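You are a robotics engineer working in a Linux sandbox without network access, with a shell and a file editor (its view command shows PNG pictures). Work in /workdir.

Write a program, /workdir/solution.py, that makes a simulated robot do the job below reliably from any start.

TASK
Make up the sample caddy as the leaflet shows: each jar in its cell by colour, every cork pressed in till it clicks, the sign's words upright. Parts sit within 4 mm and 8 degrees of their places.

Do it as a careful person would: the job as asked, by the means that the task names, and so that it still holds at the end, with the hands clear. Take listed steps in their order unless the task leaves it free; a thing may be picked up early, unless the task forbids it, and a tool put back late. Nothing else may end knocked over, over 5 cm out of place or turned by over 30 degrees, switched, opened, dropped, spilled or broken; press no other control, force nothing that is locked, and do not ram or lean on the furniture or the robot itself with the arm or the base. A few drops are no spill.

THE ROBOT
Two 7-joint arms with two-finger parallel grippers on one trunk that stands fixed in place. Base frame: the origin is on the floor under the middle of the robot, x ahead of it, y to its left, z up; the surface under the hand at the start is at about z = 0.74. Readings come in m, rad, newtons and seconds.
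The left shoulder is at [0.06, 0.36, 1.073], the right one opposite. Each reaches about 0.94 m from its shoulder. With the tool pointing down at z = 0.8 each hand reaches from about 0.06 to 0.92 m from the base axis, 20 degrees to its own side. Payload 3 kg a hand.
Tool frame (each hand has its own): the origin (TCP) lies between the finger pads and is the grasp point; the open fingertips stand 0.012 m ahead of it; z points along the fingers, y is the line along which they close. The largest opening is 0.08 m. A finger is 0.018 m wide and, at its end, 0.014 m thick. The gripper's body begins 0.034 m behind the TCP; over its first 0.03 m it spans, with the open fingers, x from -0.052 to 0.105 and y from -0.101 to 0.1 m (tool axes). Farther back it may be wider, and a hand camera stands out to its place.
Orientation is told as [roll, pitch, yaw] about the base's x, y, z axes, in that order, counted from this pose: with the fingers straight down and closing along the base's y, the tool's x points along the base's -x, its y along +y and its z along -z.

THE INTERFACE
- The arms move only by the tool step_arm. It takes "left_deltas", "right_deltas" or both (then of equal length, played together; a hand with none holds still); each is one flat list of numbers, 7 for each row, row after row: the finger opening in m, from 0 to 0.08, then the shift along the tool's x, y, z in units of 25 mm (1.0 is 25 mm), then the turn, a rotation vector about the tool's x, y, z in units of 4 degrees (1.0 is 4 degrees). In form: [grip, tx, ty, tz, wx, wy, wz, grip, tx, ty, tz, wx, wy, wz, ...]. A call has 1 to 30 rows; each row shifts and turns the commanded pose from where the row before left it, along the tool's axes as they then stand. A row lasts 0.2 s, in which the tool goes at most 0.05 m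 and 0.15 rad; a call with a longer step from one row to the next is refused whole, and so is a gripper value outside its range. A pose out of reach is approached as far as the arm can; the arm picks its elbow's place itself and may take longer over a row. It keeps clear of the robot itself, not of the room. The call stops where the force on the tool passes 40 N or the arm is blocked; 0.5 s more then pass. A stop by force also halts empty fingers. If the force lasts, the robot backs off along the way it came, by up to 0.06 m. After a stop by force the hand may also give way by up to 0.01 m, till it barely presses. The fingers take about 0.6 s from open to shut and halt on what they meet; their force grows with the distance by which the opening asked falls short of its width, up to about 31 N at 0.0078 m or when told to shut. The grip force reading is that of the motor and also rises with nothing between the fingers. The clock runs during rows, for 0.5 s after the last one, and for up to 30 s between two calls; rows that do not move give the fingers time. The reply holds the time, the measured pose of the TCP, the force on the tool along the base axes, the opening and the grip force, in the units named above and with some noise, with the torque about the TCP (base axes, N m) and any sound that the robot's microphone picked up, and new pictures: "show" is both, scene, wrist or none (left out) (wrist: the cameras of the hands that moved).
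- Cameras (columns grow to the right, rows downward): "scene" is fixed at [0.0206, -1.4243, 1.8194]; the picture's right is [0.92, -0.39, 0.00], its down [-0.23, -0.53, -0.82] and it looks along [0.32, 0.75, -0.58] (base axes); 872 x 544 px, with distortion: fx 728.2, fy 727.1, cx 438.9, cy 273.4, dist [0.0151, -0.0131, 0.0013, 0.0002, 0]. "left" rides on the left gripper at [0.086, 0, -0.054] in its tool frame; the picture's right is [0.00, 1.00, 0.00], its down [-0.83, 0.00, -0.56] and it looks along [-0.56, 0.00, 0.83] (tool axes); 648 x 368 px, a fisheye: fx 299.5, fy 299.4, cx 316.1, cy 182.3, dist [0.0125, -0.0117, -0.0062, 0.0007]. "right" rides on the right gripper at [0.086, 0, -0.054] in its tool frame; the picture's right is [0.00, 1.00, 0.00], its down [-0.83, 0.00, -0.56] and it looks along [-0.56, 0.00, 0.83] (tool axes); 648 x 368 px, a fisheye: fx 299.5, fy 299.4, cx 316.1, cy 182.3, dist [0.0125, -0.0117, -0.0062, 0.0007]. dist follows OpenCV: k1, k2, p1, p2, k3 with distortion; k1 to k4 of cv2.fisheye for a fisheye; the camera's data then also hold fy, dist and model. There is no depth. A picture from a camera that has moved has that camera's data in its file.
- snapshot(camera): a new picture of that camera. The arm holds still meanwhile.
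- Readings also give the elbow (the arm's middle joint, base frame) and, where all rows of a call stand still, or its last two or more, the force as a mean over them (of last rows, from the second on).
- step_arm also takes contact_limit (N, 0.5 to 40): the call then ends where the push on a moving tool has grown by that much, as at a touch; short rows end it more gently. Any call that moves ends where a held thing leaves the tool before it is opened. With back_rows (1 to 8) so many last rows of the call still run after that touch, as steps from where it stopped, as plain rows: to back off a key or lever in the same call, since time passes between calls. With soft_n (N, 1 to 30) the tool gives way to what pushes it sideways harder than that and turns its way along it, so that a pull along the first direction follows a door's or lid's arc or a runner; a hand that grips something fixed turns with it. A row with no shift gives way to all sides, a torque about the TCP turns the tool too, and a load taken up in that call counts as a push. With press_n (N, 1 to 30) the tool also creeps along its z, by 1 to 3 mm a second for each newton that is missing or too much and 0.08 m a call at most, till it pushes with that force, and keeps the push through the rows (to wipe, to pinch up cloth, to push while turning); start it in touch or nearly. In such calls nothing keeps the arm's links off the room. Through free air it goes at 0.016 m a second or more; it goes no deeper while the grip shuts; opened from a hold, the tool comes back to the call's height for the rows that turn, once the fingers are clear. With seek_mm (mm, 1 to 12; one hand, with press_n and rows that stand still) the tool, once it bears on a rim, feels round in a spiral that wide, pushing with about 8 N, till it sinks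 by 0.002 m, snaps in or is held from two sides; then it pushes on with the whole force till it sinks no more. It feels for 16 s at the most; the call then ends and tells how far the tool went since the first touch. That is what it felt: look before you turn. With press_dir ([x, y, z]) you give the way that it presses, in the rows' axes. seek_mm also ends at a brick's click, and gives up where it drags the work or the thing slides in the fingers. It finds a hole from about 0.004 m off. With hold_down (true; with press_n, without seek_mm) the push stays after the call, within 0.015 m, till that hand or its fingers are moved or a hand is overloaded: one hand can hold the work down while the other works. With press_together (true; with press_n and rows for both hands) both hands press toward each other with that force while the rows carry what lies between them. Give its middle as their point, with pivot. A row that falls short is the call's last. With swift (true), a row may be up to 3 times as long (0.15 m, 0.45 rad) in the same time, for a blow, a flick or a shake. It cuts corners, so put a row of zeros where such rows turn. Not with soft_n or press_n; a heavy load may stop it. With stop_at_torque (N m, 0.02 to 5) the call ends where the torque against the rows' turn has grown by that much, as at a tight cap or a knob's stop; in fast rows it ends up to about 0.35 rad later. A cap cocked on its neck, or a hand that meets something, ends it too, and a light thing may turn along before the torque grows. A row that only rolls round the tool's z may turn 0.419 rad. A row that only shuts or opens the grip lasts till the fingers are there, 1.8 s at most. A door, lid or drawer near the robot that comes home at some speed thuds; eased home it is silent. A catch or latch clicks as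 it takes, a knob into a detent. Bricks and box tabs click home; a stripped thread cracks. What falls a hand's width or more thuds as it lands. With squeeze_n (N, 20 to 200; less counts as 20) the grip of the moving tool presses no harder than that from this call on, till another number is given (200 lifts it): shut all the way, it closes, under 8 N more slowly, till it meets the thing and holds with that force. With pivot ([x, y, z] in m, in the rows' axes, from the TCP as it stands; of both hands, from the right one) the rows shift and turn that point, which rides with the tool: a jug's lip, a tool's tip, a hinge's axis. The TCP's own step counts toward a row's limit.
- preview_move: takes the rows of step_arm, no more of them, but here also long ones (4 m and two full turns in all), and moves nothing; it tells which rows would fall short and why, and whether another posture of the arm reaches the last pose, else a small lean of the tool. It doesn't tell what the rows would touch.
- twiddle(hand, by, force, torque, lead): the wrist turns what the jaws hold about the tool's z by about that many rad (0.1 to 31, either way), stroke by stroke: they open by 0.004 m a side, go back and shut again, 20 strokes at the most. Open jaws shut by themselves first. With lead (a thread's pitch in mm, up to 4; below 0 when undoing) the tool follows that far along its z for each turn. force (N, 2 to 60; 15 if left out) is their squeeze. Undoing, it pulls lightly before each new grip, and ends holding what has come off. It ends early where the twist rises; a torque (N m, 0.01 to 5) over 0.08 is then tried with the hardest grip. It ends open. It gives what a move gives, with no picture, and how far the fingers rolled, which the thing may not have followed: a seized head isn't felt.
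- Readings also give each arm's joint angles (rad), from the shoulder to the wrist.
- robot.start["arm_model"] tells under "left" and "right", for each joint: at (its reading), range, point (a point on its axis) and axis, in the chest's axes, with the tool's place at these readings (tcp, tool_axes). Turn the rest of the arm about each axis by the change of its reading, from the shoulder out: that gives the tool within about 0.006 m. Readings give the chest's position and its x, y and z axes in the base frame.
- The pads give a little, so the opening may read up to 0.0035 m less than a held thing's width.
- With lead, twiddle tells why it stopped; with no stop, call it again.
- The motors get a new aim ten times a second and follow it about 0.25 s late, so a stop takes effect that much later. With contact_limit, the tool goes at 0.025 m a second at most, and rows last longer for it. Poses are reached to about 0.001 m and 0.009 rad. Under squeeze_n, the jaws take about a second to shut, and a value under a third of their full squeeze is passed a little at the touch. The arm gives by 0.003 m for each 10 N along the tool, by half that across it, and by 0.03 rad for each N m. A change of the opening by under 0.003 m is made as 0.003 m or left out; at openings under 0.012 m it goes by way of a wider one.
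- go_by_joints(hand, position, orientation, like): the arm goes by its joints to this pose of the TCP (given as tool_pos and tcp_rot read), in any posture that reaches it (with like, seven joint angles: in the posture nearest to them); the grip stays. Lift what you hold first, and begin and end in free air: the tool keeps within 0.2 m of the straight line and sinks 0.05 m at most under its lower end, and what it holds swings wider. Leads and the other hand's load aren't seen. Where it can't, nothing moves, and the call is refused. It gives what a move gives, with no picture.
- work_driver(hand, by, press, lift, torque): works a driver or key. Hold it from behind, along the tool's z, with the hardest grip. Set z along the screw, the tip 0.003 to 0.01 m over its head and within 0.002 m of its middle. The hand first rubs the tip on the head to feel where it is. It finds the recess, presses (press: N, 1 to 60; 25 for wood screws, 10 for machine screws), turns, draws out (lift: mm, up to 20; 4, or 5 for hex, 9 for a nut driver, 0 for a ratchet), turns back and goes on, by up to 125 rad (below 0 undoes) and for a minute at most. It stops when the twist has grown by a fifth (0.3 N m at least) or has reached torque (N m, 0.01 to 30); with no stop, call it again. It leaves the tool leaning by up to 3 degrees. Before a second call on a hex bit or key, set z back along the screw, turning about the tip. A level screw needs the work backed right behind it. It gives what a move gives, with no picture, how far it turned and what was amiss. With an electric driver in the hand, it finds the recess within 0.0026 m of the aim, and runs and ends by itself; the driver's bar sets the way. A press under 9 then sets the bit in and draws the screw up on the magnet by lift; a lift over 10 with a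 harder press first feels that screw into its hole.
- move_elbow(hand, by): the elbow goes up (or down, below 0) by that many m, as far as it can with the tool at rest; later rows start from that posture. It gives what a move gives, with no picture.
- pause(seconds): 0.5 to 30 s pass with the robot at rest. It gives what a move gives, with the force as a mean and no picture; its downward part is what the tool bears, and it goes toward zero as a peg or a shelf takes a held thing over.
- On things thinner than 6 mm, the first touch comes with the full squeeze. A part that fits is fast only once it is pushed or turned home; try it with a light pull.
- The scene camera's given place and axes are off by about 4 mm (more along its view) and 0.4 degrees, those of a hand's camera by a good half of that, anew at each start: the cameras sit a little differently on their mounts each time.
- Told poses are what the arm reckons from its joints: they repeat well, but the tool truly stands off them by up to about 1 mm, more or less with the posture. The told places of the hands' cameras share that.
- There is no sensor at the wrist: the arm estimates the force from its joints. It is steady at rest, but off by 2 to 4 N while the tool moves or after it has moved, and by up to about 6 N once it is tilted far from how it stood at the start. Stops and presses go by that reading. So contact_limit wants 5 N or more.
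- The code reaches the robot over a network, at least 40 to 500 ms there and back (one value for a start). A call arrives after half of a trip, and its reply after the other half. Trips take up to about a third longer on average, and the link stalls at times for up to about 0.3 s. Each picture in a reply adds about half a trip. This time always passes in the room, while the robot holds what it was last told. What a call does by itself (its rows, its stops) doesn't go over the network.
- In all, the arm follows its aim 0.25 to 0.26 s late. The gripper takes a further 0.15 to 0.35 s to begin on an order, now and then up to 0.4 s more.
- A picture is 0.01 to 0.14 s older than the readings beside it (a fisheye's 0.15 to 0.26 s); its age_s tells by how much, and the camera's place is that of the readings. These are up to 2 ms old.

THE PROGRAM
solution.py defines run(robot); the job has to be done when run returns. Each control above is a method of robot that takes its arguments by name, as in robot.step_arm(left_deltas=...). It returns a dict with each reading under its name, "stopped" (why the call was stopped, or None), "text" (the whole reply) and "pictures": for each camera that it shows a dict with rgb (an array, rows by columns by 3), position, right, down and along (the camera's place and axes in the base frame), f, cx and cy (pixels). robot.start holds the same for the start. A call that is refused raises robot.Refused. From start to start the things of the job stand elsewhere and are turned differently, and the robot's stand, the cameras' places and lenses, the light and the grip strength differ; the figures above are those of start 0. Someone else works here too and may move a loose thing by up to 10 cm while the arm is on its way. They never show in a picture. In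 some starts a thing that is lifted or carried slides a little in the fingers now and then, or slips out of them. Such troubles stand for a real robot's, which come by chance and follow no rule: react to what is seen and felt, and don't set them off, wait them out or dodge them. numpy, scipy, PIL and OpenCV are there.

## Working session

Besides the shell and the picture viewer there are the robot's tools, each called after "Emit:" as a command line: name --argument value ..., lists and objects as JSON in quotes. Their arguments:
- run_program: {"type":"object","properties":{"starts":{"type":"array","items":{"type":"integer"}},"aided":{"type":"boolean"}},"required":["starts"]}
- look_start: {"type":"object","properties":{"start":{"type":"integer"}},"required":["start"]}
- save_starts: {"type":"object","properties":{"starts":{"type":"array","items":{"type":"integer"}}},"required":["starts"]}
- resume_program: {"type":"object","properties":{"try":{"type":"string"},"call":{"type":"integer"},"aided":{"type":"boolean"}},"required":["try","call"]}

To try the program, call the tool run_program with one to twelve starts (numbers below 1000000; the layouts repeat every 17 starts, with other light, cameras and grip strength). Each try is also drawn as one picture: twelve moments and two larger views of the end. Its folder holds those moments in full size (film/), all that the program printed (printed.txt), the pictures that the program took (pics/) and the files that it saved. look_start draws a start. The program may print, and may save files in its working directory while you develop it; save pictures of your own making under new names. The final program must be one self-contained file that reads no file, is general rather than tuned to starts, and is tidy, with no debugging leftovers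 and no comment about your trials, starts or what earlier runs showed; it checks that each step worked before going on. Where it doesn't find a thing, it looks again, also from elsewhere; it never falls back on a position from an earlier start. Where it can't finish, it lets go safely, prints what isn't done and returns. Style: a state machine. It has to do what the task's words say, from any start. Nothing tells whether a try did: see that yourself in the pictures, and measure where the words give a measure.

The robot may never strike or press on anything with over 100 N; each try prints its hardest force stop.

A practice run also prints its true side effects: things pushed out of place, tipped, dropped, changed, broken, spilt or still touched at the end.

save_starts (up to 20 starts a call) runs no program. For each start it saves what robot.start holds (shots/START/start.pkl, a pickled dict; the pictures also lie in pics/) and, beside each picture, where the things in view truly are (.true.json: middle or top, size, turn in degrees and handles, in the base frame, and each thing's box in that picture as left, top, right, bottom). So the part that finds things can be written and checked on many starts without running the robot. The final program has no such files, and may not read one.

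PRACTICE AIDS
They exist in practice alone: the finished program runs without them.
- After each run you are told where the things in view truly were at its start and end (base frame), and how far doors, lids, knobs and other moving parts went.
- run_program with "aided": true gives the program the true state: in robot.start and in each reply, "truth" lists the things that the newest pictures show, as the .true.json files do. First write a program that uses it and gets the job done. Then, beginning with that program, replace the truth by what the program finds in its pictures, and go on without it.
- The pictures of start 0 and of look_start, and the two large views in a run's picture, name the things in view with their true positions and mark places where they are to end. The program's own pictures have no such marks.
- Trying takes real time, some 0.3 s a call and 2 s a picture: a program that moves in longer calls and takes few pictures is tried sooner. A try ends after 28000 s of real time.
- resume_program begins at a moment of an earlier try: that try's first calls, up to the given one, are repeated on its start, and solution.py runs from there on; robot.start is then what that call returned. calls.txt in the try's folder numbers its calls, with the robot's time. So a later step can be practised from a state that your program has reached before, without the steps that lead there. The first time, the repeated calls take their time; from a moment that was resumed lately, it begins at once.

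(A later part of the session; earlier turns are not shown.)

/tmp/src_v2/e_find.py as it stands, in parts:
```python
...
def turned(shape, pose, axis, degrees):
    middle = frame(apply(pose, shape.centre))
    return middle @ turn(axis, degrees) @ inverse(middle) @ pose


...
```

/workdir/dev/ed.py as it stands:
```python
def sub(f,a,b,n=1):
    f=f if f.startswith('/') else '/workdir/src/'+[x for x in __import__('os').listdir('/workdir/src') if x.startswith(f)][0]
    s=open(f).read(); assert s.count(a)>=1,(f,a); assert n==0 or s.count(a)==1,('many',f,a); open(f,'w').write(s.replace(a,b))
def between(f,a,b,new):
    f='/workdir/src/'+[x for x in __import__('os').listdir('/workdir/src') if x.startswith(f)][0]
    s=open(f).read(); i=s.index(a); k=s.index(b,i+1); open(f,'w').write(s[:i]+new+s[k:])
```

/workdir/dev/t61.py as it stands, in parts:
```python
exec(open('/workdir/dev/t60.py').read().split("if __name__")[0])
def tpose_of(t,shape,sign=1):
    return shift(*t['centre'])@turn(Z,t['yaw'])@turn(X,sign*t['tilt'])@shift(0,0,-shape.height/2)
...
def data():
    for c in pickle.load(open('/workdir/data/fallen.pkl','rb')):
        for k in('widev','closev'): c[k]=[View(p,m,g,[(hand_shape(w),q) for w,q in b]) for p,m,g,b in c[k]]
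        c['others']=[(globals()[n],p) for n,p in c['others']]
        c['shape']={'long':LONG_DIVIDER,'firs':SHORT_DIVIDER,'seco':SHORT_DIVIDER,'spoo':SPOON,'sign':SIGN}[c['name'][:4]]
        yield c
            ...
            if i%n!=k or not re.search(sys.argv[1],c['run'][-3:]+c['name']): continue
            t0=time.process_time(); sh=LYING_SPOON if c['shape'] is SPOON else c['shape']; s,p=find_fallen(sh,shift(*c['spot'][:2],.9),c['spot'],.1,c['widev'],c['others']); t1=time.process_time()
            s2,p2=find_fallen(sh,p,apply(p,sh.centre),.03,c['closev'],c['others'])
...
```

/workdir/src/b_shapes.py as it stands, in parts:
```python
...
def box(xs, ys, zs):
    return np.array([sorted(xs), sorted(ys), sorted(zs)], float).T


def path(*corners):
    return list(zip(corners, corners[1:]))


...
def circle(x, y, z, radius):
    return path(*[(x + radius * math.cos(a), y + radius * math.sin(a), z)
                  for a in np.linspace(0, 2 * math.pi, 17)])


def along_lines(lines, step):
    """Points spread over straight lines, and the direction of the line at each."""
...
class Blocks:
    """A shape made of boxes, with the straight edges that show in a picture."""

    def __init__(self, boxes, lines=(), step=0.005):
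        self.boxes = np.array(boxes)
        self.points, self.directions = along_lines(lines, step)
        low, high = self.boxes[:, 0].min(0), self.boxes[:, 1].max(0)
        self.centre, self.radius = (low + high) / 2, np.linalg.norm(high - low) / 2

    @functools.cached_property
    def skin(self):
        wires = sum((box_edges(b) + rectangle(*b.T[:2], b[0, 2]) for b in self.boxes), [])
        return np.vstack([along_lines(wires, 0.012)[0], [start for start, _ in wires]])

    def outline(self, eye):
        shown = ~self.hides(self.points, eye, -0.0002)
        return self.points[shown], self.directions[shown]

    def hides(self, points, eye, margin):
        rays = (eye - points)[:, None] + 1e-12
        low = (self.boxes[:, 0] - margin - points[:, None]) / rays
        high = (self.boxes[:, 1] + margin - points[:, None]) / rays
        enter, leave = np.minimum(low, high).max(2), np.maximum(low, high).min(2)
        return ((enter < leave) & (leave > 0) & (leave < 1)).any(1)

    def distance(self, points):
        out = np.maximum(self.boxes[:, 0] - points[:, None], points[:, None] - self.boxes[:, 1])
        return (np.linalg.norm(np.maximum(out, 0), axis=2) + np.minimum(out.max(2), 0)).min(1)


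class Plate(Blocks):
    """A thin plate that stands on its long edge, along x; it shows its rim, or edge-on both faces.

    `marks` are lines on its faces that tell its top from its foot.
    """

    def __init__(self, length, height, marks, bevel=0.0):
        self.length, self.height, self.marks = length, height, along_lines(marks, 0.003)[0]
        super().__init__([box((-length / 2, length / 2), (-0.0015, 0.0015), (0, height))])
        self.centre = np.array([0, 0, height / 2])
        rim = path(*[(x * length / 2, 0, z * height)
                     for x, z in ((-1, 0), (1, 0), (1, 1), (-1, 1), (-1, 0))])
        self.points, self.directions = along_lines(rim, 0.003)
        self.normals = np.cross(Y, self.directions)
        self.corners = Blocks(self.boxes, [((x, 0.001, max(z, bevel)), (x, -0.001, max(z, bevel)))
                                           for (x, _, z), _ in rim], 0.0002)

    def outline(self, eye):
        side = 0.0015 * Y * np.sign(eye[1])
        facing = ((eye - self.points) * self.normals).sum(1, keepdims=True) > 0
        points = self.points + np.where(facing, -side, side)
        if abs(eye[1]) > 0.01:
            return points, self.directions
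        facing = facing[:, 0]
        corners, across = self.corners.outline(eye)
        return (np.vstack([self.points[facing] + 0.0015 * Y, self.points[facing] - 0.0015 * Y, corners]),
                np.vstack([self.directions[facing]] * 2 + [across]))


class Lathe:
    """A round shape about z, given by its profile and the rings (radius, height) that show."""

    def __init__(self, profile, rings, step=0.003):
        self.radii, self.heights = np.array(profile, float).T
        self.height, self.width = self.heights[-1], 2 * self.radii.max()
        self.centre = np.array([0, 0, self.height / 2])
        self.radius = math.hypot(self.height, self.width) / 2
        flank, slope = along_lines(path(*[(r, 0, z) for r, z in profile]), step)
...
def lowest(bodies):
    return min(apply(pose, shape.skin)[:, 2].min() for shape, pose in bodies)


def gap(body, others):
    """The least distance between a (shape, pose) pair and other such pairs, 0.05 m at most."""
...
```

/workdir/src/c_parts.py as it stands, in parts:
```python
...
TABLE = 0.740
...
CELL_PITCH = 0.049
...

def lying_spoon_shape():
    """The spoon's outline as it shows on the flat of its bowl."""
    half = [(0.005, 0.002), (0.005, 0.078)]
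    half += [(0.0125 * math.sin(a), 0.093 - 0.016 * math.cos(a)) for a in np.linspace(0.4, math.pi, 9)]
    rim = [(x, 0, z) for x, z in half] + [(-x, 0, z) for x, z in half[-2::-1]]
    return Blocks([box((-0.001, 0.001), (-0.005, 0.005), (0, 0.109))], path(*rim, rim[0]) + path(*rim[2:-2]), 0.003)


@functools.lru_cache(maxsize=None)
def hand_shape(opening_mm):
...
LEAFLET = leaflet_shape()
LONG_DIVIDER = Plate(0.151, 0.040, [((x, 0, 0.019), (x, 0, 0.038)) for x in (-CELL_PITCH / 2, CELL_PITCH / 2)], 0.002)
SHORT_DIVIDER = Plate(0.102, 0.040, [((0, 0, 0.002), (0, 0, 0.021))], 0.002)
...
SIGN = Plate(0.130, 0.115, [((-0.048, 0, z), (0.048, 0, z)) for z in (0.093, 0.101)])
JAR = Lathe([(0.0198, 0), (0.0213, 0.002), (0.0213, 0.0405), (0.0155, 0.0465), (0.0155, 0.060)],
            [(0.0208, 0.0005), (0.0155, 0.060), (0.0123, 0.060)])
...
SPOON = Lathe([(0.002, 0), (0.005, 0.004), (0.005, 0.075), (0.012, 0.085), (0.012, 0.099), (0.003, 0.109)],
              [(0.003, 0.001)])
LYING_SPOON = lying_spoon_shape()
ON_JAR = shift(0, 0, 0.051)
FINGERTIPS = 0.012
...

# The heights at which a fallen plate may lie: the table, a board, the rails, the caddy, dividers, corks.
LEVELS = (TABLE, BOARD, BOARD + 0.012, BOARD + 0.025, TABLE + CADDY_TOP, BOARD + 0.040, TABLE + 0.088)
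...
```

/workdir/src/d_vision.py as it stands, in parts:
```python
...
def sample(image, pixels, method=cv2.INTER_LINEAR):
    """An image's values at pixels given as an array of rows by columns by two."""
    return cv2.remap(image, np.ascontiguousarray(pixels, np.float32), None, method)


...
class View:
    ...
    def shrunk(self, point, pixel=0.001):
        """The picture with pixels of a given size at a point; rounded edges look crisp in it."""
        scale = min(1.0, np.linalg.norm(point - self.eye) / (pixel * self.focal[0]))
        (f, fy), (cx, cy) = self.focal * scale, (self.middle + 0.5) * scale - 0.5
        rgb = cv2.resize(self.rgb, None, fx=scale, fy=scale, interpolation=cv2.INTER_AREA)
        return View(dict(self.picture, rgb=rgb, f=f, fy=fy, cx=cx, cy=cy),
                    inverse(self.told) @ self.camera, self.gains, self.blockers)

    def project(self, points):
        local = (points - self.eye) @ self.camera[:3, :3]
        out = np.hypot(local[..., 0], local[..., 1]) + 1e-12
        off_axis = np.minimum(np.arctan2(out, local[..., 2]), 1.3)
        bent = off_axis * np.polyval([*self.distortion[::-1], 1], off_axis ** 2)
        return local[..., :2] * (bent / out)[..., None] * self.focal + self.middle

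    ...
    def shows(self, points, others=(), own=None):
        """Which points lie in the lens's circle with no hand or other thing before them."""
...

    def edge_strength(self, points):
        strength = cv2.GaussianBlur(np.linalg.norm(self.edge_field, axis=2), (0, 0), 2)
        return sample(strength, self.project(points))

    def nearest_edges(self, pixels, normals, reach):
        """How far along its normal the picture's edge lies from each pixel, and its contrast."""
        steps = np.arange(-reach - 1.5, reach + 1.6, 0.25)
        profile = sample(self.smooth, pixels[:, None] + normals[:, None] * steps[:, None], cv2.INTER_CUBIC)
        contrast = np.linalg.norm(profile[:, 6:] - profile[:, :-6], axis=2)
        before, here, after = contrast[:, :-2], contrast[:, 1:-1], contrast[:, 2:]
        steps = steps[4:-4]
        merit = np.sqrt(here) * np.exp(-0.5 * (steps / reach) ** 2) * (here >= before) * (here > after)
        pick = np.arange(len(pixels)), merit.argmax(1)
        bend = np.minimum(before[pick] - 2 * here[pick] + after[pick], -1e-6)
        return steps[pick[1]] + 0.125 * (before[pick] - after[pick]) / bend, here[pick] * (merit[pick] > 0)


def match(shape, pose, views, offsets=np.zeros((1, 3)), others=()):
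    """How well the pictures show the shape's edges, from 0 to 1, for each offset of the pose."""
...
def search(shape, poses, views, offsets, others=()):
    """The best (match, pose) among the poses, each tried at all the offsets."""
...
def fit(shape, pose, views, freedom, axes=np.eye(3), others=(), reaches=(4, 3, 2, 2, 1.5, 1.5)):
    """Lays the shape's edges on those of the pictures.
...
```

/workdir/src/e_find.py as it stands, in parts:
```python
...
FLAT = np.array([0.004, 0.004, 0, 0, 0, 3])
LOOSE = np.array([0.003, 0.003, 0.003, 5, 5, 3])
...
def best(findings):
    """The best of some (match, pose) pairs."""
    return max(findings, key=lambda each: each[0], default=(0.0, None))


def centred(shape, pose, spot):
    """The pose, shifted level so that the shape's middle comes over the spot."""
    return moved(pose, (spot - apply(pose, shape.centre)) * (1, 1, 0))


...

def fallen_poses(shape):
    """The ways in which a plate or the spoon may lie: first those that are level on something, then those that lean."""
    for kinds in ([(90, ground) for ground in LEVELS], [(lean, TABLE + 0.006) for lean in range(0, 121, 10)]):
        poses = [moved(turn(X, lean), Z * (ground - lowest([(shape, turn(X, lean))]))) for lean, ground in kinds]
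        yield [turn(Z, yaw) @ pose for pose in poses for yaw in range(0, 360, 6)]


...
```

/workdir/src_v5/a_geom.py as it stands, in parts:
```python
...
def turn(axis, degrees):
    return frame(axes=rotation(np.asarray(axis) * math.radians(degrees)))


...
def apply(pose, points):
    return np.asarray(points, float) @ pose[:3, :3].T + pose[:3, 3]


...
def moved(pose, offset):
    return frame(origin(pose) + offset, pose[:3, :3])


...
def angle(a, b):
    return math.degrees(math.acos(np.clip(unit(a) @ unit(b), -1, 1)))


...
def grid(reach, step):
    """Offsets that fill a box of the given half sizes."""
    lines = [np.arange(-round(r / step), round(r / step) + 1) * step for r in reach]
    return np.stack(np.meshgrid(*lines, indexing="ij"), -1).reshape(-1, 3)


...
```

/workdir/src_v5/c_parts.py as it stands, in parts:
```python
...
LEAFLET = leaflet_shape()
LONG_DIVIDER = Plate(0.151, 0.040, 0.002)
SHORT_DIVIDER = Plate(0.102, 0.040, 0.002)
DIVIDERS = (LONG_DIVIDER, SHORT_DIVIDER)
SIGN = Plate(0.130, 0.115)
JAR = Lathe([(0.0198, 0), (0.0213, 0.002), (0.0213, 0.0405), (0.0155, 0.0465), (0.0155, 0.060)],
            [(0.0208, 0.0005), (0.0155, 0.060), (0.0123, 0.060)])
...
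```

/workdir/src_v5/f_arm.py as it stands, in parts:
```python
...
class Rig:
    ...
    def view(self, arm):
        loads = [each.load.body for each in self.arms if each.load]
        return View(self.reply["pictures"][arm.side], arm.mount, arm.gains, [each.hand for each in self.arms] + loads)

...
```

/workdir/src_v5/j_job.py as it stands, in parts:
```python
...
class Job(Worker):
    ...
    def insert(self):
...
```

View /workdir/v/a.png

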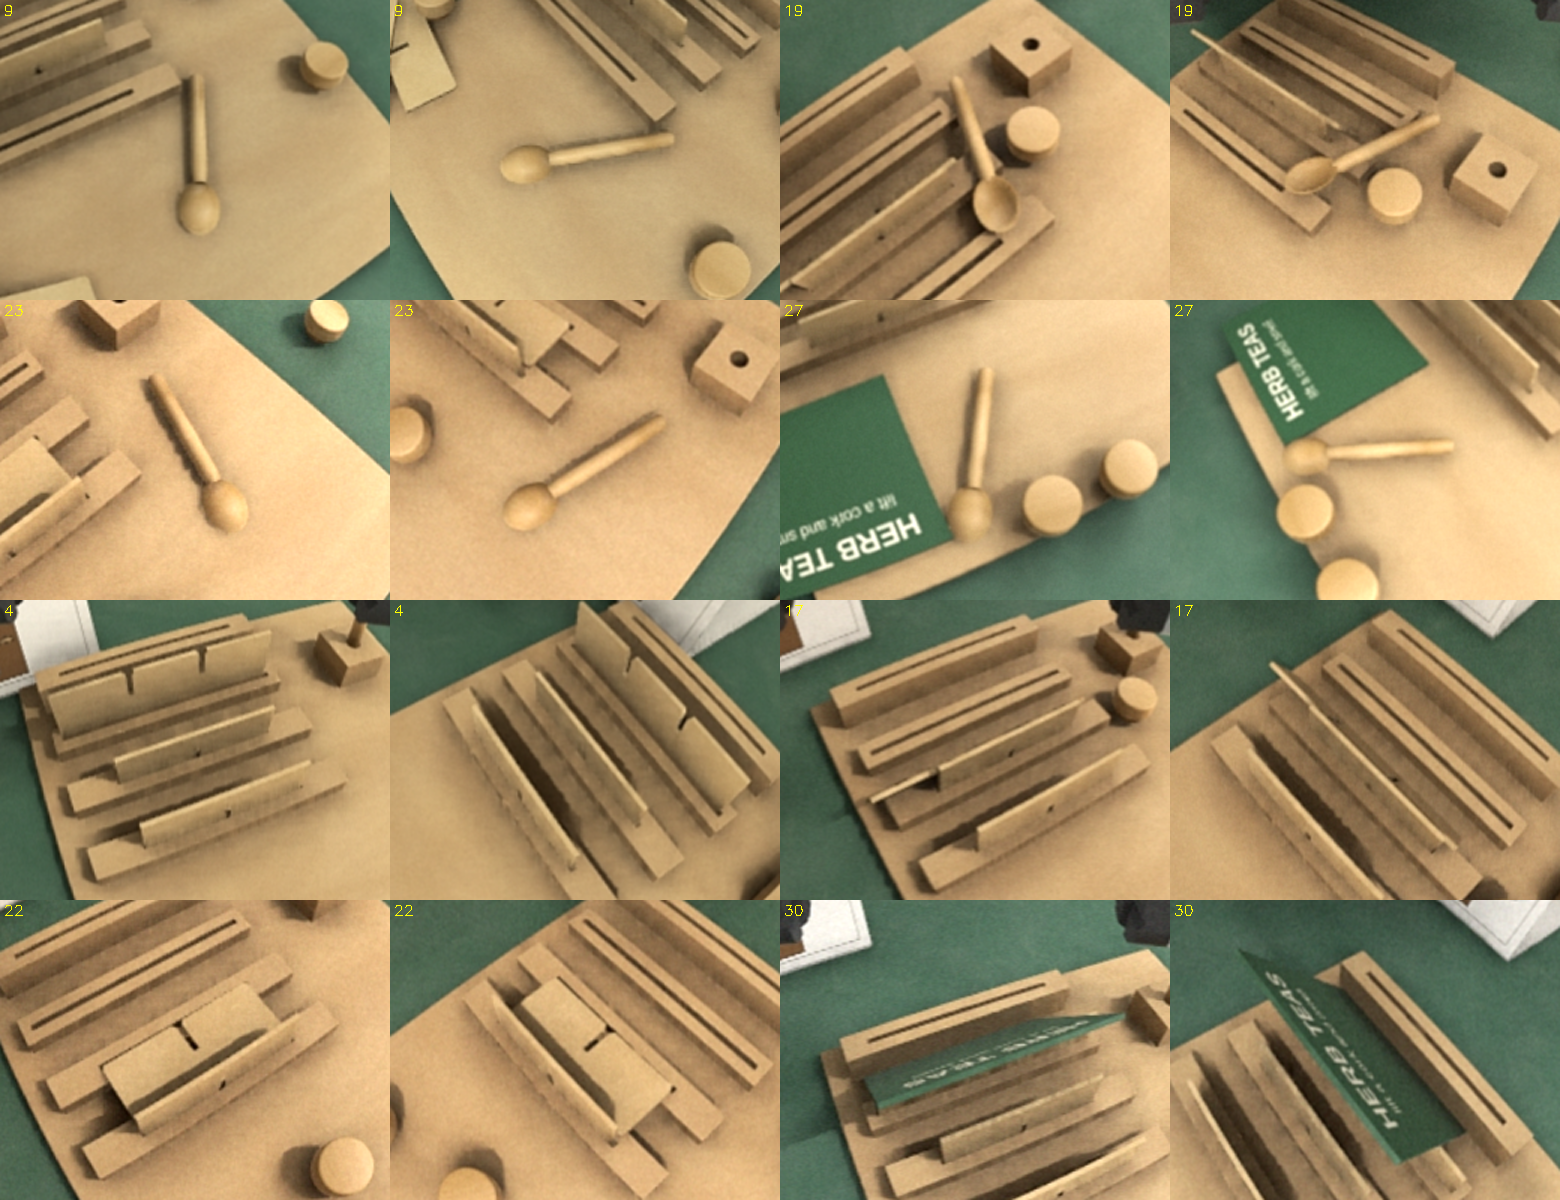

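```bash
cd /workdir; cat > /tmp/p.py <<'E'
import sys; sys.path.insert(0,'/workdir/dev')
from ed import *
# shapes
between('b_','class Plate(Blocks):','        super().__init__([box((-length','''class Plate(Blocks):
    """A thin plate that stands on its long edge, along x; it shows its rim, or edge-on both faces."""

    def __init__(self, length, height, bevel=0.0):
        self.length, self.height = length, height
''')
sub('b_','class Lathe:','''class Figure(Blocks):
    """How a flat thing shows when it lies: its rim in several pieces, and lines along which it is marked or plain.

    All are given as chains of (x, z) corners.
    """

    def __init__(self, thickness, pieces, marked, plain):
        def lines(chains):
            return [line for chain in chains for line in path(*[(x, 0, z) for x, z in chain])]

        x, _, z = np.reshape(lines(sum(pieces, [])), (-1, 3)).T
        solid = box((x.min(), x.max()), (-thickness / 2, thickness / 2), (0, z.max()))
        super().__init__([solid], lines(sum(pieces, [])), 0.003)
        self.pieces = [Figure(thickness, [piece], [], []) for piece in pieces] if pieces[1:] else []
        self.marked, self.plain = (along_lines(lines(chains), 0.003)[0] for chains in (marked, plain))

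    def outline(self, eye):
        return self.points, self.directions


class Lathe:''')
between('c_','def lying_spoon_shape','@functools.lru_cache','''def plate_figure(plate, marked, plain):
    xs, zs = (-plate.length / 2, plate.length / 2), (0, plate.height)
    return Figure(0.003, [[[(x, z) for x in xs] for z in zs], [[(x, z) for z in zs] for x in xs]], marked, plain)


def divider_figure(plate, notches, low, high):
    """A divider is plain but for its notches."""
    ends = (-plate.length / 2, *notches, plate.length / 2)
    return plate_figure(plate, [[(x, low), (x, high)] for x in notches],
                        [[(a + 0.008, z), (b - 0.008, z)] for a, b in zip(ends, ends[1:]) for z in (0.01, 0.02, 0.03)])


def spoon_figure():
    handle = [(-0.005, 0.076), (-0.005, 0.001), (0.005, 0.001), (0.005, 0.076)]
    bowl = [(0.0125 * math.sin(a), 0.093 - 0.016 * math.cos(a)) for a in np.linspace(0, 2 * math.pi, 25)]
    return Figure(0.010, [[handle], [bowl]], [bowl], [[(x, 0.01), (x, 0.07)] for x in (-0.013, 0.013)])


''')
between('c_','LONG_DIVIDER = Plate','JAR = Lathe','''LONG_DIVIDER = Plate(0.151, 0.040, 0.002)
SHORT_DIVIDER = Plate(0.102, 0.040, 0.002)
DIVIDERS = (LONG_DIVIDER, SHORT_DIVIDER)
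SIGN = Plate(0.130, 0.115)
''')
sub('c_','LYING_SPOON = lying_spoon_shape()\n','')
sub('c_','# The heights at which a fallen','''FIGURES = {
    LONG_DIVIDER: divider_figure(LONG_DIVIDER, (-CELL_PITCH / 2, CELL_PITCH / 2), 0.019, 0.038),
    SHORT_DIVIDER: divider_figure(SHORT_DIVIDER, (0,), 0.002, 0.021),
    SIGN: plate_figure(SIGN, *([[(-0.048, z), (0.048, z)] for z in zs] for zs in ((0.093, 0.101), (0.014, 0.035, 0.055)))),
    SPOON: spoon_figure(),
}

# The heights at which a fallen''')
between('d_','    def edge_strength','    def nearest_edges','''    @functools.cached_property
    def busy(self):
        return cv2.GaussianBlur(np.linalg.norm(self.edge_field, axis=2), (0, 0), 2)

    def edge_strength(self, points):
        return sample(self.busy, self.project(points))

''')
s=open('/workdir/src/e_find.py').read()
s=s[:s.index('def fallen_poses')]+'''def fallen_poses(figure):
    """The ways in which a plate or the spoon may lie: first those that are level on something, then those that lean."""
    for kinds in ([(90, ground) for ground in LEVELS], [(lean, TABLE + 0.006) for lean in range(0, 121, 10)]):
        poses = [moved(turn(X, lean), Z * (ground - lowest([(figure, turn(X, lean))]))) for lean, ground in kinds]
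        yield [turn(Z, yaw) @ pose for pose in poses for yaw in range(0, 360, 6)]


def unrest(figure, pose, others):
    """How far a thing floats above all others or lies inside one; upright, it may stand in a slot."""
    least = min(gap((figure, pose), others), lowest([(figure, pose)]) - TABLE)
    return max(0, least) if angle(pose[:3, 2], Z) < 8 else abs(least)


def likeness(figure, pose, views, others=()):
    """How much the pictures look like a figure at a pose: all pieces of its rim, its marks and its plain parts."""
    def busy(points):
        seen = [view.edge_strength(points[None])[0, view.shows(points, others)] for view in views]
        return np.concatenate(seen + [[0.3]]).mean()

    rim = [match(piece, pose, views, others=others)[0] for piece in figure.pieces]
    return (min(rim) + np.mean(rim)) / 2 + 0.5 * (busy(apply(pose, figure.marked)) - busy(apply(pose, figure.plain)))


def find_fallen(shape, last, spot, reach, views, others):
    """Looks for a plate or the spoon where it last was, and within reach of a spot; it is given with its y up."""
    def alike(pose, other):
        return np.linalg.norm(apply(pose, figure.skin) - apply(other, figure.skin), axis=1).max() < 0.008

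    figure, found = FIGURES[shape], []
    small, offsets = [view.shrunk(spot, 0.0025) for view in views], grid((0.033, 0.033, 0), 0.003)
    taken = [apply(pose, shape.centre) for other, pose in others if other is shape]
    for poses in fallen_poses(figure):
        rough = [search(figure, [centred(figure, pose, spot + tile)], small, offsets)
                 for tile in grid((reach - 0.033, reach - 0.033, 0), 0.066) for pose in poses]
        rough = [pose for score, pose in rough if score > 0.25 and unrest(figure, pose, others) < 0.008]
        kept = [last]
        for pose in sorted(rough, key=lambda pose: -likeness(figure, pose, small)):
            if len(kept) < 20 and not any(alike(pose, other) for other in kept):
                kept.append(pose)
        for pose, (freedom, doubt) in itertools.product(kept, ((FLAT, 0), (LOOSE, 0.05))):
            pose = fit(figure, fit(figure, pose, small, freedom, others=others), views, freedom / 2, others=others)
            if all(np.linalg.norm(apply(pose, shape.centre) - spot) > 0.01 for spot in taken):
                doubt += 40 * max(0, unrest(figure, pose, others) - 0.003)
                found.append((likeness(figure, pose, views, others) - doubt, pose @ turn(Z, 180 * (pose[2, 1] < 0))))
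        if best(found)[0] > 0.8:
            break
    return best(found)
'''
open('/workdir/src/e_find.py','w').write(s)
sub('/workdir/dev/t61.py',"sh=LYING_SPOON if c['shape'] is SPOON else c['shape']","sh=c['shape']")
E
python3 /tmp/p.py; cat > dev/t62.py <<'E'
exec(open('/workdir/dev/t61.py').read().rsplit('if __name__',1)[0])
# features at the true pose
for i,c in enumerate(data()):
    t=c['truth']; F=FIGURES[c['shape']]; out=[]
    for key in ('widev','closev'):
        V=c[key]; small=[v.shrunk(np.array(t['centre']),.0025) for v in V]; r=[]
        for sg in (1,-1):
          for fl in (0,180):
            P=turned(F,tpose_of(t,c['shape'],sg),tpose_of(t,c['shape'],sg)[:3,1],fl)
            Q=fit(F,fit(F,P,small,LOOSE/3,others=c['others']),V,LOOSE/3,others=c['others']); r.append((likeness(F,Q,V,c['others']),(P,Q)))
        s,(P,Q)=best(r)
        b=lambda p,V: np.concatenate([v.edge_strength(apply(Q,p)[None])[0,v.shows(apply(Q,p),c['others'])] for v in V]+[[.3]]).mean()
        out.append('%.2f rim %s mk %.2f pl %.2f | sm %.2f rim %s un %.0f'%(s,np.round([match(p,Q,V,others=c['others'])[0] for p in F.pieces],2),b(F.marked,V),b(F.plain,V),likeness(F,P,small),np.round([match(p,Q,small,others=c['others'])[0] for p in F.pieces],2),1000*unrest(F,Q,c['others'])))
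    print(i,c['name'][:5],t['tilt'],*out,sep='  ')
E
python3 dev/t62.py
```

```text
0  long   90  1.04 rim [0.88 0.77] mk 0.84 pl 0.36 | sm 0.58 rim [0.85 0.69] un 0  1.09 rim [0.9  0.76] mk 0.89 pl 0.29 | sm 0.41 rim [0.86 0.57] un 1
1  first  90  1.17 rim [0.85 0.76] mk 0.88 pl 0.11 | sm 0.85 rim [0.84 0.63] un 0  1.20 rim [0.87 0.78] mk 0.87 pl 0.08 | sm 0.85 rim [0.83 0.64] un 1
2  spoon  90  0.85 rim [0.85 0.66] mk 0.88 pl 0.60 | sm 0.63 rim [0.83 0.57] un 1  0.94 rim [0.83 0.71] mk 0.88 pl 0.49 | sm 0.63 rim [0.81 0.6 ] un 1
3  sign  90  0.78 rim [0.53 0.41] mk 0.77 pl 0.09 | sm 0.96 rim [0.74 0.58] un 1  0.81 rim [0.72 0.35] mk 0.83 pl 0.10 | sm 0.99 rim [0.73 0.65] un 1
4  secon  4  0.50 rim [0.86 0.34] mk 0.82 pl 0.76 | sm 0.27 rim [0.82 0.15] un 1  0.56 rim [0.86 0.39] mk 0.77 pl 0.67 | sm 0.21 rim [0.81 0.07] un 3
5  spoon  90  0.74 rim [0.82 0.58] mk 0.86 pl 0.66 | sm 0.54 rim [0.76 0.51] un 1  0.81 rim [0.84 0.58] mk 0.87 pl 0.53 | sm 0.53 rim [0.76 0.51] un 1
6  sign  90  0.66 rim [0.53 0.34] mk 0.79 pl 0.24 | sm 0.95 rim [0.68 0.61] un 1  0.74 rim [0.58 0.42] mk 0.83 pl 0.27 | sm 1.02 rim [0.73 0.7 ] un 1
7  long   90  1.18 rim [0.84 0.8 ] mk 0.92 pl 0.17 | sm 0.83 rim [0.77 0.73] un 1  1.22 rim [0.84 0.81] mk 0.93 pl 0.14 | sm 0.79 rim [0.77 0.7 ] un 1
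8  first  93  1.12 rim [0.77 0.72] mk 0.89 pl 0.11 | sm 0.73 rim [0.69 0.54] un 5  1.15 rim [0.82 0.74] mk 0.91 pl 0.13 | sm 0.65 rim [0.7  0.51] un 3
9  spoon  90  0.56 rim [0.77 0.49] mk 0.71 pl 0.71 | sm 0.33 rim [0.74 0.29] un 2  0.72 rim [0.78 0.57] mk 0.76 pl 0.56 | sm 0.40 rim [0.71 0.37] un 2
10  sign  90  0.65 rim [0.44 0.37] mk 0.80 pl 0.28 | sm 0.92 rim [0.63 0.61] un 1  0.64 rim [0.37 0.41] mk 0.84 pl 0.32 | sm 1.00 rim [0.69 0.71] un 1
11  long   90  1.13 rim [0.79 0.76] mk 0.90 pl 0.17 | sm 0.79 rim [0.74 0.67] un 0  1.18 rim [0.81 0.8 ] mk 0.89 pl 0.15 | sm 0.79 rim [0.75 0.67] un 1
12  first  90  1.13 rim [0.78 0.76] mk 0.85 pl 0.13 | sm 0.74 rim [0.68 0.65] un 4  1.19 rim [0.85 0.79] mk 0.87 pl 0.09 | sm 0.75 rim [0.74 0.63] un 4
13  spoon  90  0.49 rim [0.77 0.36] mk 0.75 pl 0.69 | sm 0.26 rim [0.75 0.2 ] un 0  0.61 rim [0.75 0.41] mk 0.74 pl 0.52 | sm 0.28 rim [0.71 0.24] un 0
14  sign  90  0.80 rim [0.57 0.45] mk 0.77 pl 0.13 | sm 0.97 rim [0.69 0.62] un 1  0.87 rim [0.67 0.48] mk 0.82 pl 0.14 | sm 1.02 rim [0.71 0.7 ] un 1
15  sign  90  1.06 rim [0.84 0.7 ] mk 0.83 pl 0.18 | sm 1.03 rim [0.81 0.67] un 28  1.07 rim [0.83 0.72] mk 0.85 pl 0.19 | sm 0.93 rim [0.8  0.64] un 29
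16  spoon  90  0.53 rim [0.74 0.44] mk 0.73 pl 0.70 | sm 0.41 rim [0.73 0.35] un 4  0.58 rim [0.74 0.42] mk 0.70 pl 0.53 | sm 0.40 rim [0.72 0.35] un 3
17  long   32  0.52 rim [0.85 0.42] mk 0.84 pl 0.86 | sm 0.38 rim [0.82 0.25] un 1  0.63 rim [0.85 0.46] mk 0.79 pl 0.64 | sm 0.31 rim [0.76 0.25] un 1
18  first  97  1.11 rim [0.77 0.78] mk 0.88 pl 0.21 | sm 0.79 rim [0.7  0.68] un 1  1.17 rim [0.83 0.8 ] mk 0.91 pl 0.19 | sm 0.78 rim [0.72 0.68] un 1
19  spoon  90  0.63 rim [0.73 0.56] mk 0.76 pl 0.69 | sm 0.32 rim [0.68 0.33] un 0  0.68 rim [0.69 0.56] mk 0.79 pl 0.62 | sm 0.31 rim [0.67 0.31] un 0
20  sign  90  0.88 rim [0.6  0.52] mk 0.79 pl 0.10 | sm 1.09 rim [0.66 0.73] un 6  0.53 rim [0.23 0.32] mk 0.65 pl 0.10 | sm 1.02 rim [0.69 0.64] un 4
21  long   90  1.05 rim [0.89 0.78] mk 0.83 pl 0.35 | sm 0.62 rim [0.88 0.68] un 1  1.09 rim [0.9  0.77] mk 0.88 pl 0.30 | sm 0.53 rim [0.88 0.61] un 1
22  secon  90  0.82 rim [0.73 0.62] mk 0.82 pl 0.48 | sm 0.50 rim [0.7  0.43] un 0  0.80 rim [0.65 0.58] mk 0.83 pl 0.44 | sm 0.46 rim [0.73 0.34] un 1
23  spoon  90  0.54 rim [0.72 0.45] mk 0.70 pl 0.65 | sm 0.34 rim [0.75 0.31] un 0  0.65 rim [0.73 0.5 ] mk 0.71 pl 0.53 | sm 0.40 rim [0.71 0.38] un 0
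24  sign  90  1.04 rim [0.75 0.68] mk 0.80 pl 0.12 | sm 1.01 rim [0.71 0.63] un 2  1.08 rim [0.8 0.7] mk 0.83 pl 0.12 | sm 0.99 rim [0.76 0.73] un 1
25  spoon  90  0.57 rim [0.78 0.46] mk 0.76 pl 0.69 | sm 0.39 rim [0.75 0.34] un 1  0.65 rim [0.77 0.47] mk 0.75 pl 0.55 | sm 0.43 rim [0.75 0.39] un 0
26  sign  90  1.13 rim [0.81 0.82] mk 0.81 pl 0.17 | sm 1.07 rim [0.74 0.83] un 0  1.14 rim [0.84 0.79] mk 0.85 pl 0.18 | sm 1.00 rim [0.76 0.83] un 0
27  spoon  90  0.52 rim [0.76 0.37] mk 0.75 pl 0.66 | sm 0.31 rim [0.74 0.22] un 1  0.58 rim [0.76 0.38] mk 0.73 pl 0.52 | sm 0.33 rim [0.73 0.26] un 1
28  sign  90  1.12 rim [0.85 0.82] mk 0.80 pl 0.22 | sm 0.98 rim [0.77 0.68] un 0  1.13 rim [0.87 0.82] mk 0.83 pl 0.23 | sm 0.93 rim [0.79 0.69] un 1
29  spoon  90  0.48 rim [0.8  0.33] mk 0.72 pl 0.65 | sm 0.32 rim [0.79 0.21] un 1  0.55 rim [0.76 0.36] mk 0.70 pl 0.51 | sm 0.34 rim [0.78 0.24] un 1
30  sign  40  0.87 rim [0.84 0.74] mk 0.80 pl 0.59 | sm 0.60 rim [0.78 0.61] un 1  0.83 rim [0.84 0.63] mk 0.78 pl 0.48 | sm 0.69 rim [0.85 0.65] un 0
31  spoon  90  0.78 rim [0.85 0.57] mk 0.84 pl 0.58 | sm 0.57 rim [0.83 0.54] un 1  0.87 rim [0.82 0.64] mk 0.83 pl 0.47 | sm 0.58 rim [0.79 0.57] un 1
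```

```bash
cd /workdir; cat > /tmp/a.py <<'E'
exec(open('/workdir/dev/t61.py').read().rsplit('if __name__',1)[0])
D=list(data()); ims=[]; F=FIGURES[SPOON]
for i in (2,9,13,23,27,29):
    c=D[i]; t=c['truth']; V=c['closev']; r=[]
    for sg in (1,-1):
        P=tpose_of(t,SPOON,sg); Q=fit(F,P,V,FLAT,others=c['others']); r.append((likeness(F,Q,V),Q))
    Q=best(r)[1]
    for v in V:
        xs=np.arange(-.03,.03,.00025); zs=np.arange(.125,-.012,-.00025)
        G=np.stack(np.meshgrid(zs,xs,indexing='ij'),-1); pts=apply(Q,np.dstack([G[...,1],0*G[...,0],G[...,0]]))
        im=np.clip(sample(v.rgb[:,:,::-1].copy(),v.project(pts),cv2.INTER_CUBIC)*1.25,0,255).astype(np.uint8)
        for p in F.points: cv2.circle(im,(int((p[0]+.03)/.00025),int((.125-p[2])/.00025)),1,(255,0,0),-1)
        ims.append(im)
cv2.imwrite('/workdir/v/a.png',np.vstack([np.hstack(ims[:6]),np.hstack(ims[6:])]))
E
python3 /tmp/a.py
```

```text
(no output)
```

View /workdir/v/a.png

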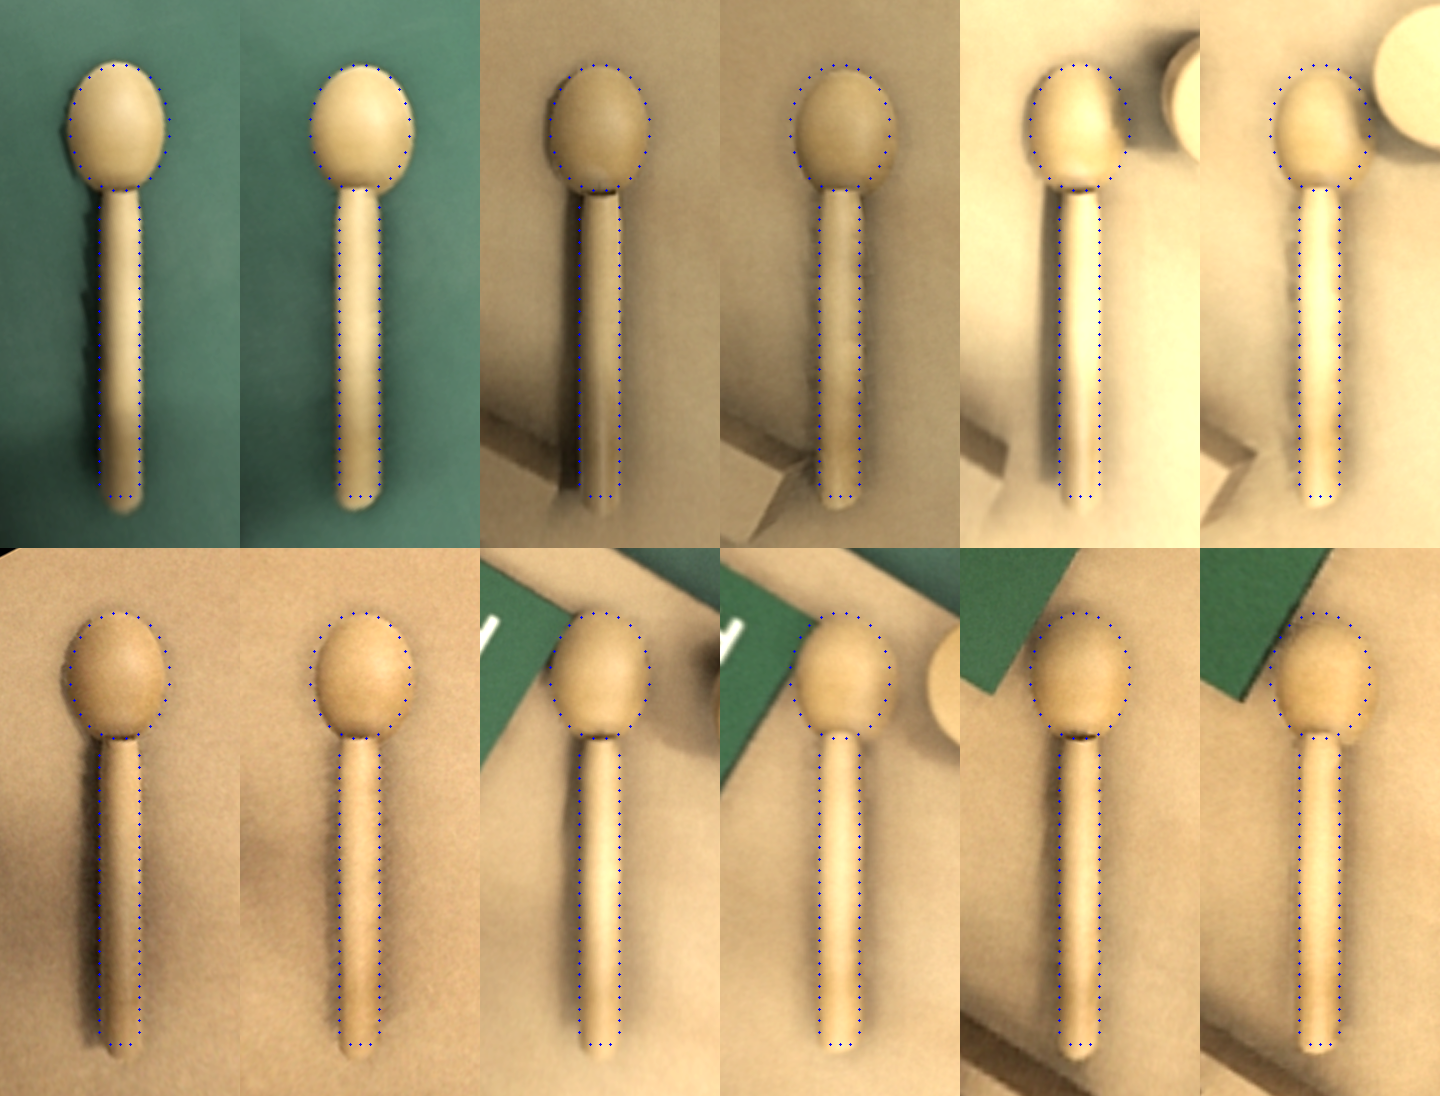

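```bash
cd /workdir; cat > /tmp/p.py <<'E'
import sys; sys.path.insert(0,'/workdir/dev')
from ed import *
between('c_','def spoon_figure','@functools.lru_cache','''def spoon_figure():
    handle = [(-0.005, 0.077), (-0.005, 0.002), (0, -0.001), (0.005, 0.002), (0.005, 0.077)]
    bowl = [(0.0125 * math.sin(a), 0.0945 - 0.016 * math.cos(a)) for a in np.linspace(0, 2 * math.pi, 25)]
    return Figure(0.010, [[handle], [bowl]], [bowl], [[(x, 0.01), (x, 0.07)] for x in (-0.017, 0.017)])


''')
sub('e_','likeness(figure, pose, views, others) - doubt','likeness(figure, pose, views + small, others) - doubt')
sub('e_','best(found)[0] > 0.8','best(found)[0] > 0.6')
sub('e_','view.shrunk(spot, 0.0025)','view.shrunk(spot, 0.002)')
E
python3 /tmp/p.py; (python3 dev/t61.py . 0/2 > /tmp/o0 2>&1 & python3 dev/t61.py . 1/2 > /tmp/o1 2>&1; wait); sort -n /tmp/o0 /tmp/o1
```

```text
0 120 long  0.96 d [ -0.5   0.9   0.5] tilt  90/ 90 yaw -0.6 top>-180 | 0.97 d [ -0.5   1.4   0.5] tilt  90/ 90 yaw -0.6 top>-180 17s+4
1 120 first 1.12 d [  0.1   1.2   0.5] tilt  90/ 90 yaw  0.2 top> 174 | 1.15 d [  0.1   1.6   0.5] tilt  90/ 90 yaw  0.1 top> 174 15s+3
2 120 spoon 0.98 d [ -0.5   0.8   0.0] tilt  90/ 90 yaw -0.7 top>-170 | 0.97 d [  0.7   1.3   0.0] tilt  90/ 90 yaw  0.0 top>-169 13s+3
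3 120 sign 0.64 d [  8.9  -0.2   0.5] tilt  90/ 90 yaw  4.3 top>-146 | 0.93 d [ -0.3  -2.1   0.8] tilt  92/ 90 yaw  0.1 top>-150 18s+4
4 121 secon 0.61 d [ -0.5  -1.0  -2.7] tilt  20/  4 yaw -12.2 top> 168 | 0.54 d [-12.4   3.4  -1.7] tilt   6/  4 yaw -19.8 top> 152 41s+8
5 121 spoon 0.71 d [ -4.6   0.3   0.0] tilt  90/ 90 yaw -1.6 top> -24 | 0.76 d [ -2.4   1.5   0.0] tilt  90/ 90 yaw -5.8 top> -28 12s+3
6 121 sign 0.62 d [  8.1   5.4   0.5] tilt  90/ 90 yaw  1.4 top>-149 | 0.86 d [ -2.3  -0.1   1.7] tilt  93/ 90 yaw  0.2 top>-150 19s+4
7 122 long  1.10 d [  0.1  -1.4   0.2] tilt  91/ 90 yaw -0.4 top> 173 | 1.17 d [ -0.3  -1.4   0.2] tilt  91/ 90 yaw -0.5 top> 173 16s+4
8 122 first 1.05 d [  0.2  -1.6   0.9] tilt  92/ 93 yaw  0.2 top> 146 | 1.09 d [  0.2  -1.4   0.9] tilt  92/ 93 yaw  0.2 top> 146 13s+3
9 122 spoon 0.61 d [ 41.5  38.1   0.0] tilt  90/ 90 yaw -39.1 top> -67 | 0.62 d [ 41.4  38.3   0.0] tilt  90/ 90 yaw -39.6 top> -68 11s+2
10 122 sign 0.84 d [151.3 -18.2  52.2] tilt  39/ 90 yaw -35.9 top> 168 | 0.81 d [135.4 -11.9  37.9] tilt  61/ 90 yaw -41.1 top> 166 52s+10
11 123 long  1.08 d [  1.9   1.4   0.5] tilt  90/ 90 yaw -0.2 top>-161 | 1.11 d [  2.0   1.4   0.5] tilt  90/ 90 yaw -0.4 top>-161 17s+4
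12 123 first 1.03 d [  3.0   1.1  -2.5] tilt  90/ 90 yaw -0.4 top> 171 | 1.04 d [  1.5   1.2   1.7] tilt  90/ 90 yaw -0.5 top> 171 13s+3
13 123 spoon 0.65 d [  1.3   0.4   0.0] tilt  90/ 90 yaw -2.6 top> 146 | 0.70 d [  0.8  -0.1   0.0] tilt  90/ 90 yaw -5.5 top> 144 12s+3
14 123 sign 0.68 d [  6.9   2.3   0.5] tilt  90/ 90 yaw  4.3 top>-146 | 0.91 d [ -2.2  -0.9   1.0] tilt  91/ 90 yaw  1.3 top>-149 19s+4
15 124 sign 0.65 d [  1.9   3.8 -28.8] tilt  89/ 90 yaw  0.2 top>-180 | 0.60 d [  1.8   5.1 -28.8] tilt  89/ 90 yaw  0.2 top>-180 19s+4
16 124 spoon 0.61 d [  0.6  -1.6  -0.0] tilt  90/ 90 yaw -2.8 top> 135 | 0.60 d [  0.5  -1.7  -0.0] tilt  90/ 90 yaw -1.8 top> 136 12s+2
17 126 long  0.79 d [ 78.0 -19.8  -2.7] tilt  40/ 32 yaw  0.2 top>-179 | 0.75 d [ 98.1 -13.7  -3.1] tilt  41/ 32 yaw -0.6 top> 180 51s+9
18 126 first 1.02 d [ -0.7  -1.7   3.5] tilt  90/ 97 yaw -0.7 top> 108 | 1.04 d [ -0.1  -1.5   1.7] tilt  96/ 97 yaw -0.2 top> 109 8s+2
19 126 spoon 0.85 d [ 70.9 -53.2  26.5] tilt  42/ 90 yaw 12.3 top> 171 | 0.75 d [ 68.7 -53.1  24.1] tilt  46/ 90 yaw 11.5 top> 170 36s+2
20 126 sign 0.92 d [  4.2   0.4   0.5] tilt  90/ 90 yaw  0.1 top>  30 | 0.69 d [ -7.7  -4.1   0.5] tilt  90/ 90 yaw -1.0 top>  29 16s+4
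21 128 long  1.00 d [  0.8  -0.4   0.5] tilt  90/ 90 yaw -0.2 top> 180 | 1.00 d [  0.5  -0.2   0.5] tilt  90/ 90 yaw -0.2 top> 180 11s+3
22 128 secon 0.77 d [  3.4  -0.4   0.5] tilt  90/ 90 yaw  1.8 top>   3 | 0.74 d [  7.1  -0.5   0.5] tilt  90/ 90 yaw  0.3 top>-179 12s+2
23 128 spoon 0.63 d [  1.8  -0.9  -0.0] tilt  90/ 90 yaw -2.0 top> 162 | 0.67 d [  1.7  -1.0  -0.0] tilt  90/ 90 yaw -1.3 top> 163 11s+2
24 130 sign 1.07 d [  0.5   1.3   1.8] tilt  90/ 90 yaw -0.1 top> 177 | 1.12 d [  0.5   1.4   1.8] tilt  90/ 90 yaw  0.1 top> 177 17s+4
25 130 spoon 0.72 d [ -1.6   2.5   0.0] tilt  90/ 90 yaw  5.3 top> 155 | 0.82 d [ -1.1   1.8   0.0] tilt  90/ 90 yaw  1.2 top> 151 11s+2
26 131 sign 1.14 d [ -0.5  -0.8   0.5] tilt  90/ 90 yaw -0.2 top> 180 | 1.12 d [ -0.4  -0.7   0.5] tilt  90/ 90 yaw -0.3 top> 180 18s+4
27 131 spoon 0.69 d [-62.0 -105.2  -8.0] tilt  90/ 90 yaw -62.6 top>  86 | 0.83 d [-58.7 -128.3  -8.0] tilt  90/ 90 yaw -63.7 top>  85 11s+1
28 133 sign 1.11 d [  0.9  -0.8   0.5] tilt  90/ 90 yaw -0.5 top> 178 | 1.08 d [  1.1  -0.8   0.5] tilt  90/ 90 yaw -0.3 top> 178 17s+4
29 133 spoon 0.72 d [ 57.5   8.7   0.0] tilt  90/ 90 yaw -40.2 top> -72 | 0.61 d [ 58.7   9.1   0.0] tilt  90/ 90 yaw -40.1 top> -72 11s+3
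30 135 sign 0.81 d [  0.1  -0.4  -1.0] tilt  40/ 40 yaw -0.5 top>-179 | 0.87 d [  0.3  -0.1  -1.0] tilt  40/ 40 yaw -0.7 top>-180 47s+4
31 135 spoon 0.89 d [  0.1  -0.6   0.0] tilt  90/ 90 yaw -0.8 top>-150 | 0.87 d [  0.1   0.1   0.0] tilt  90/ 90 yaw -0.6 top>-150 11s+3
```

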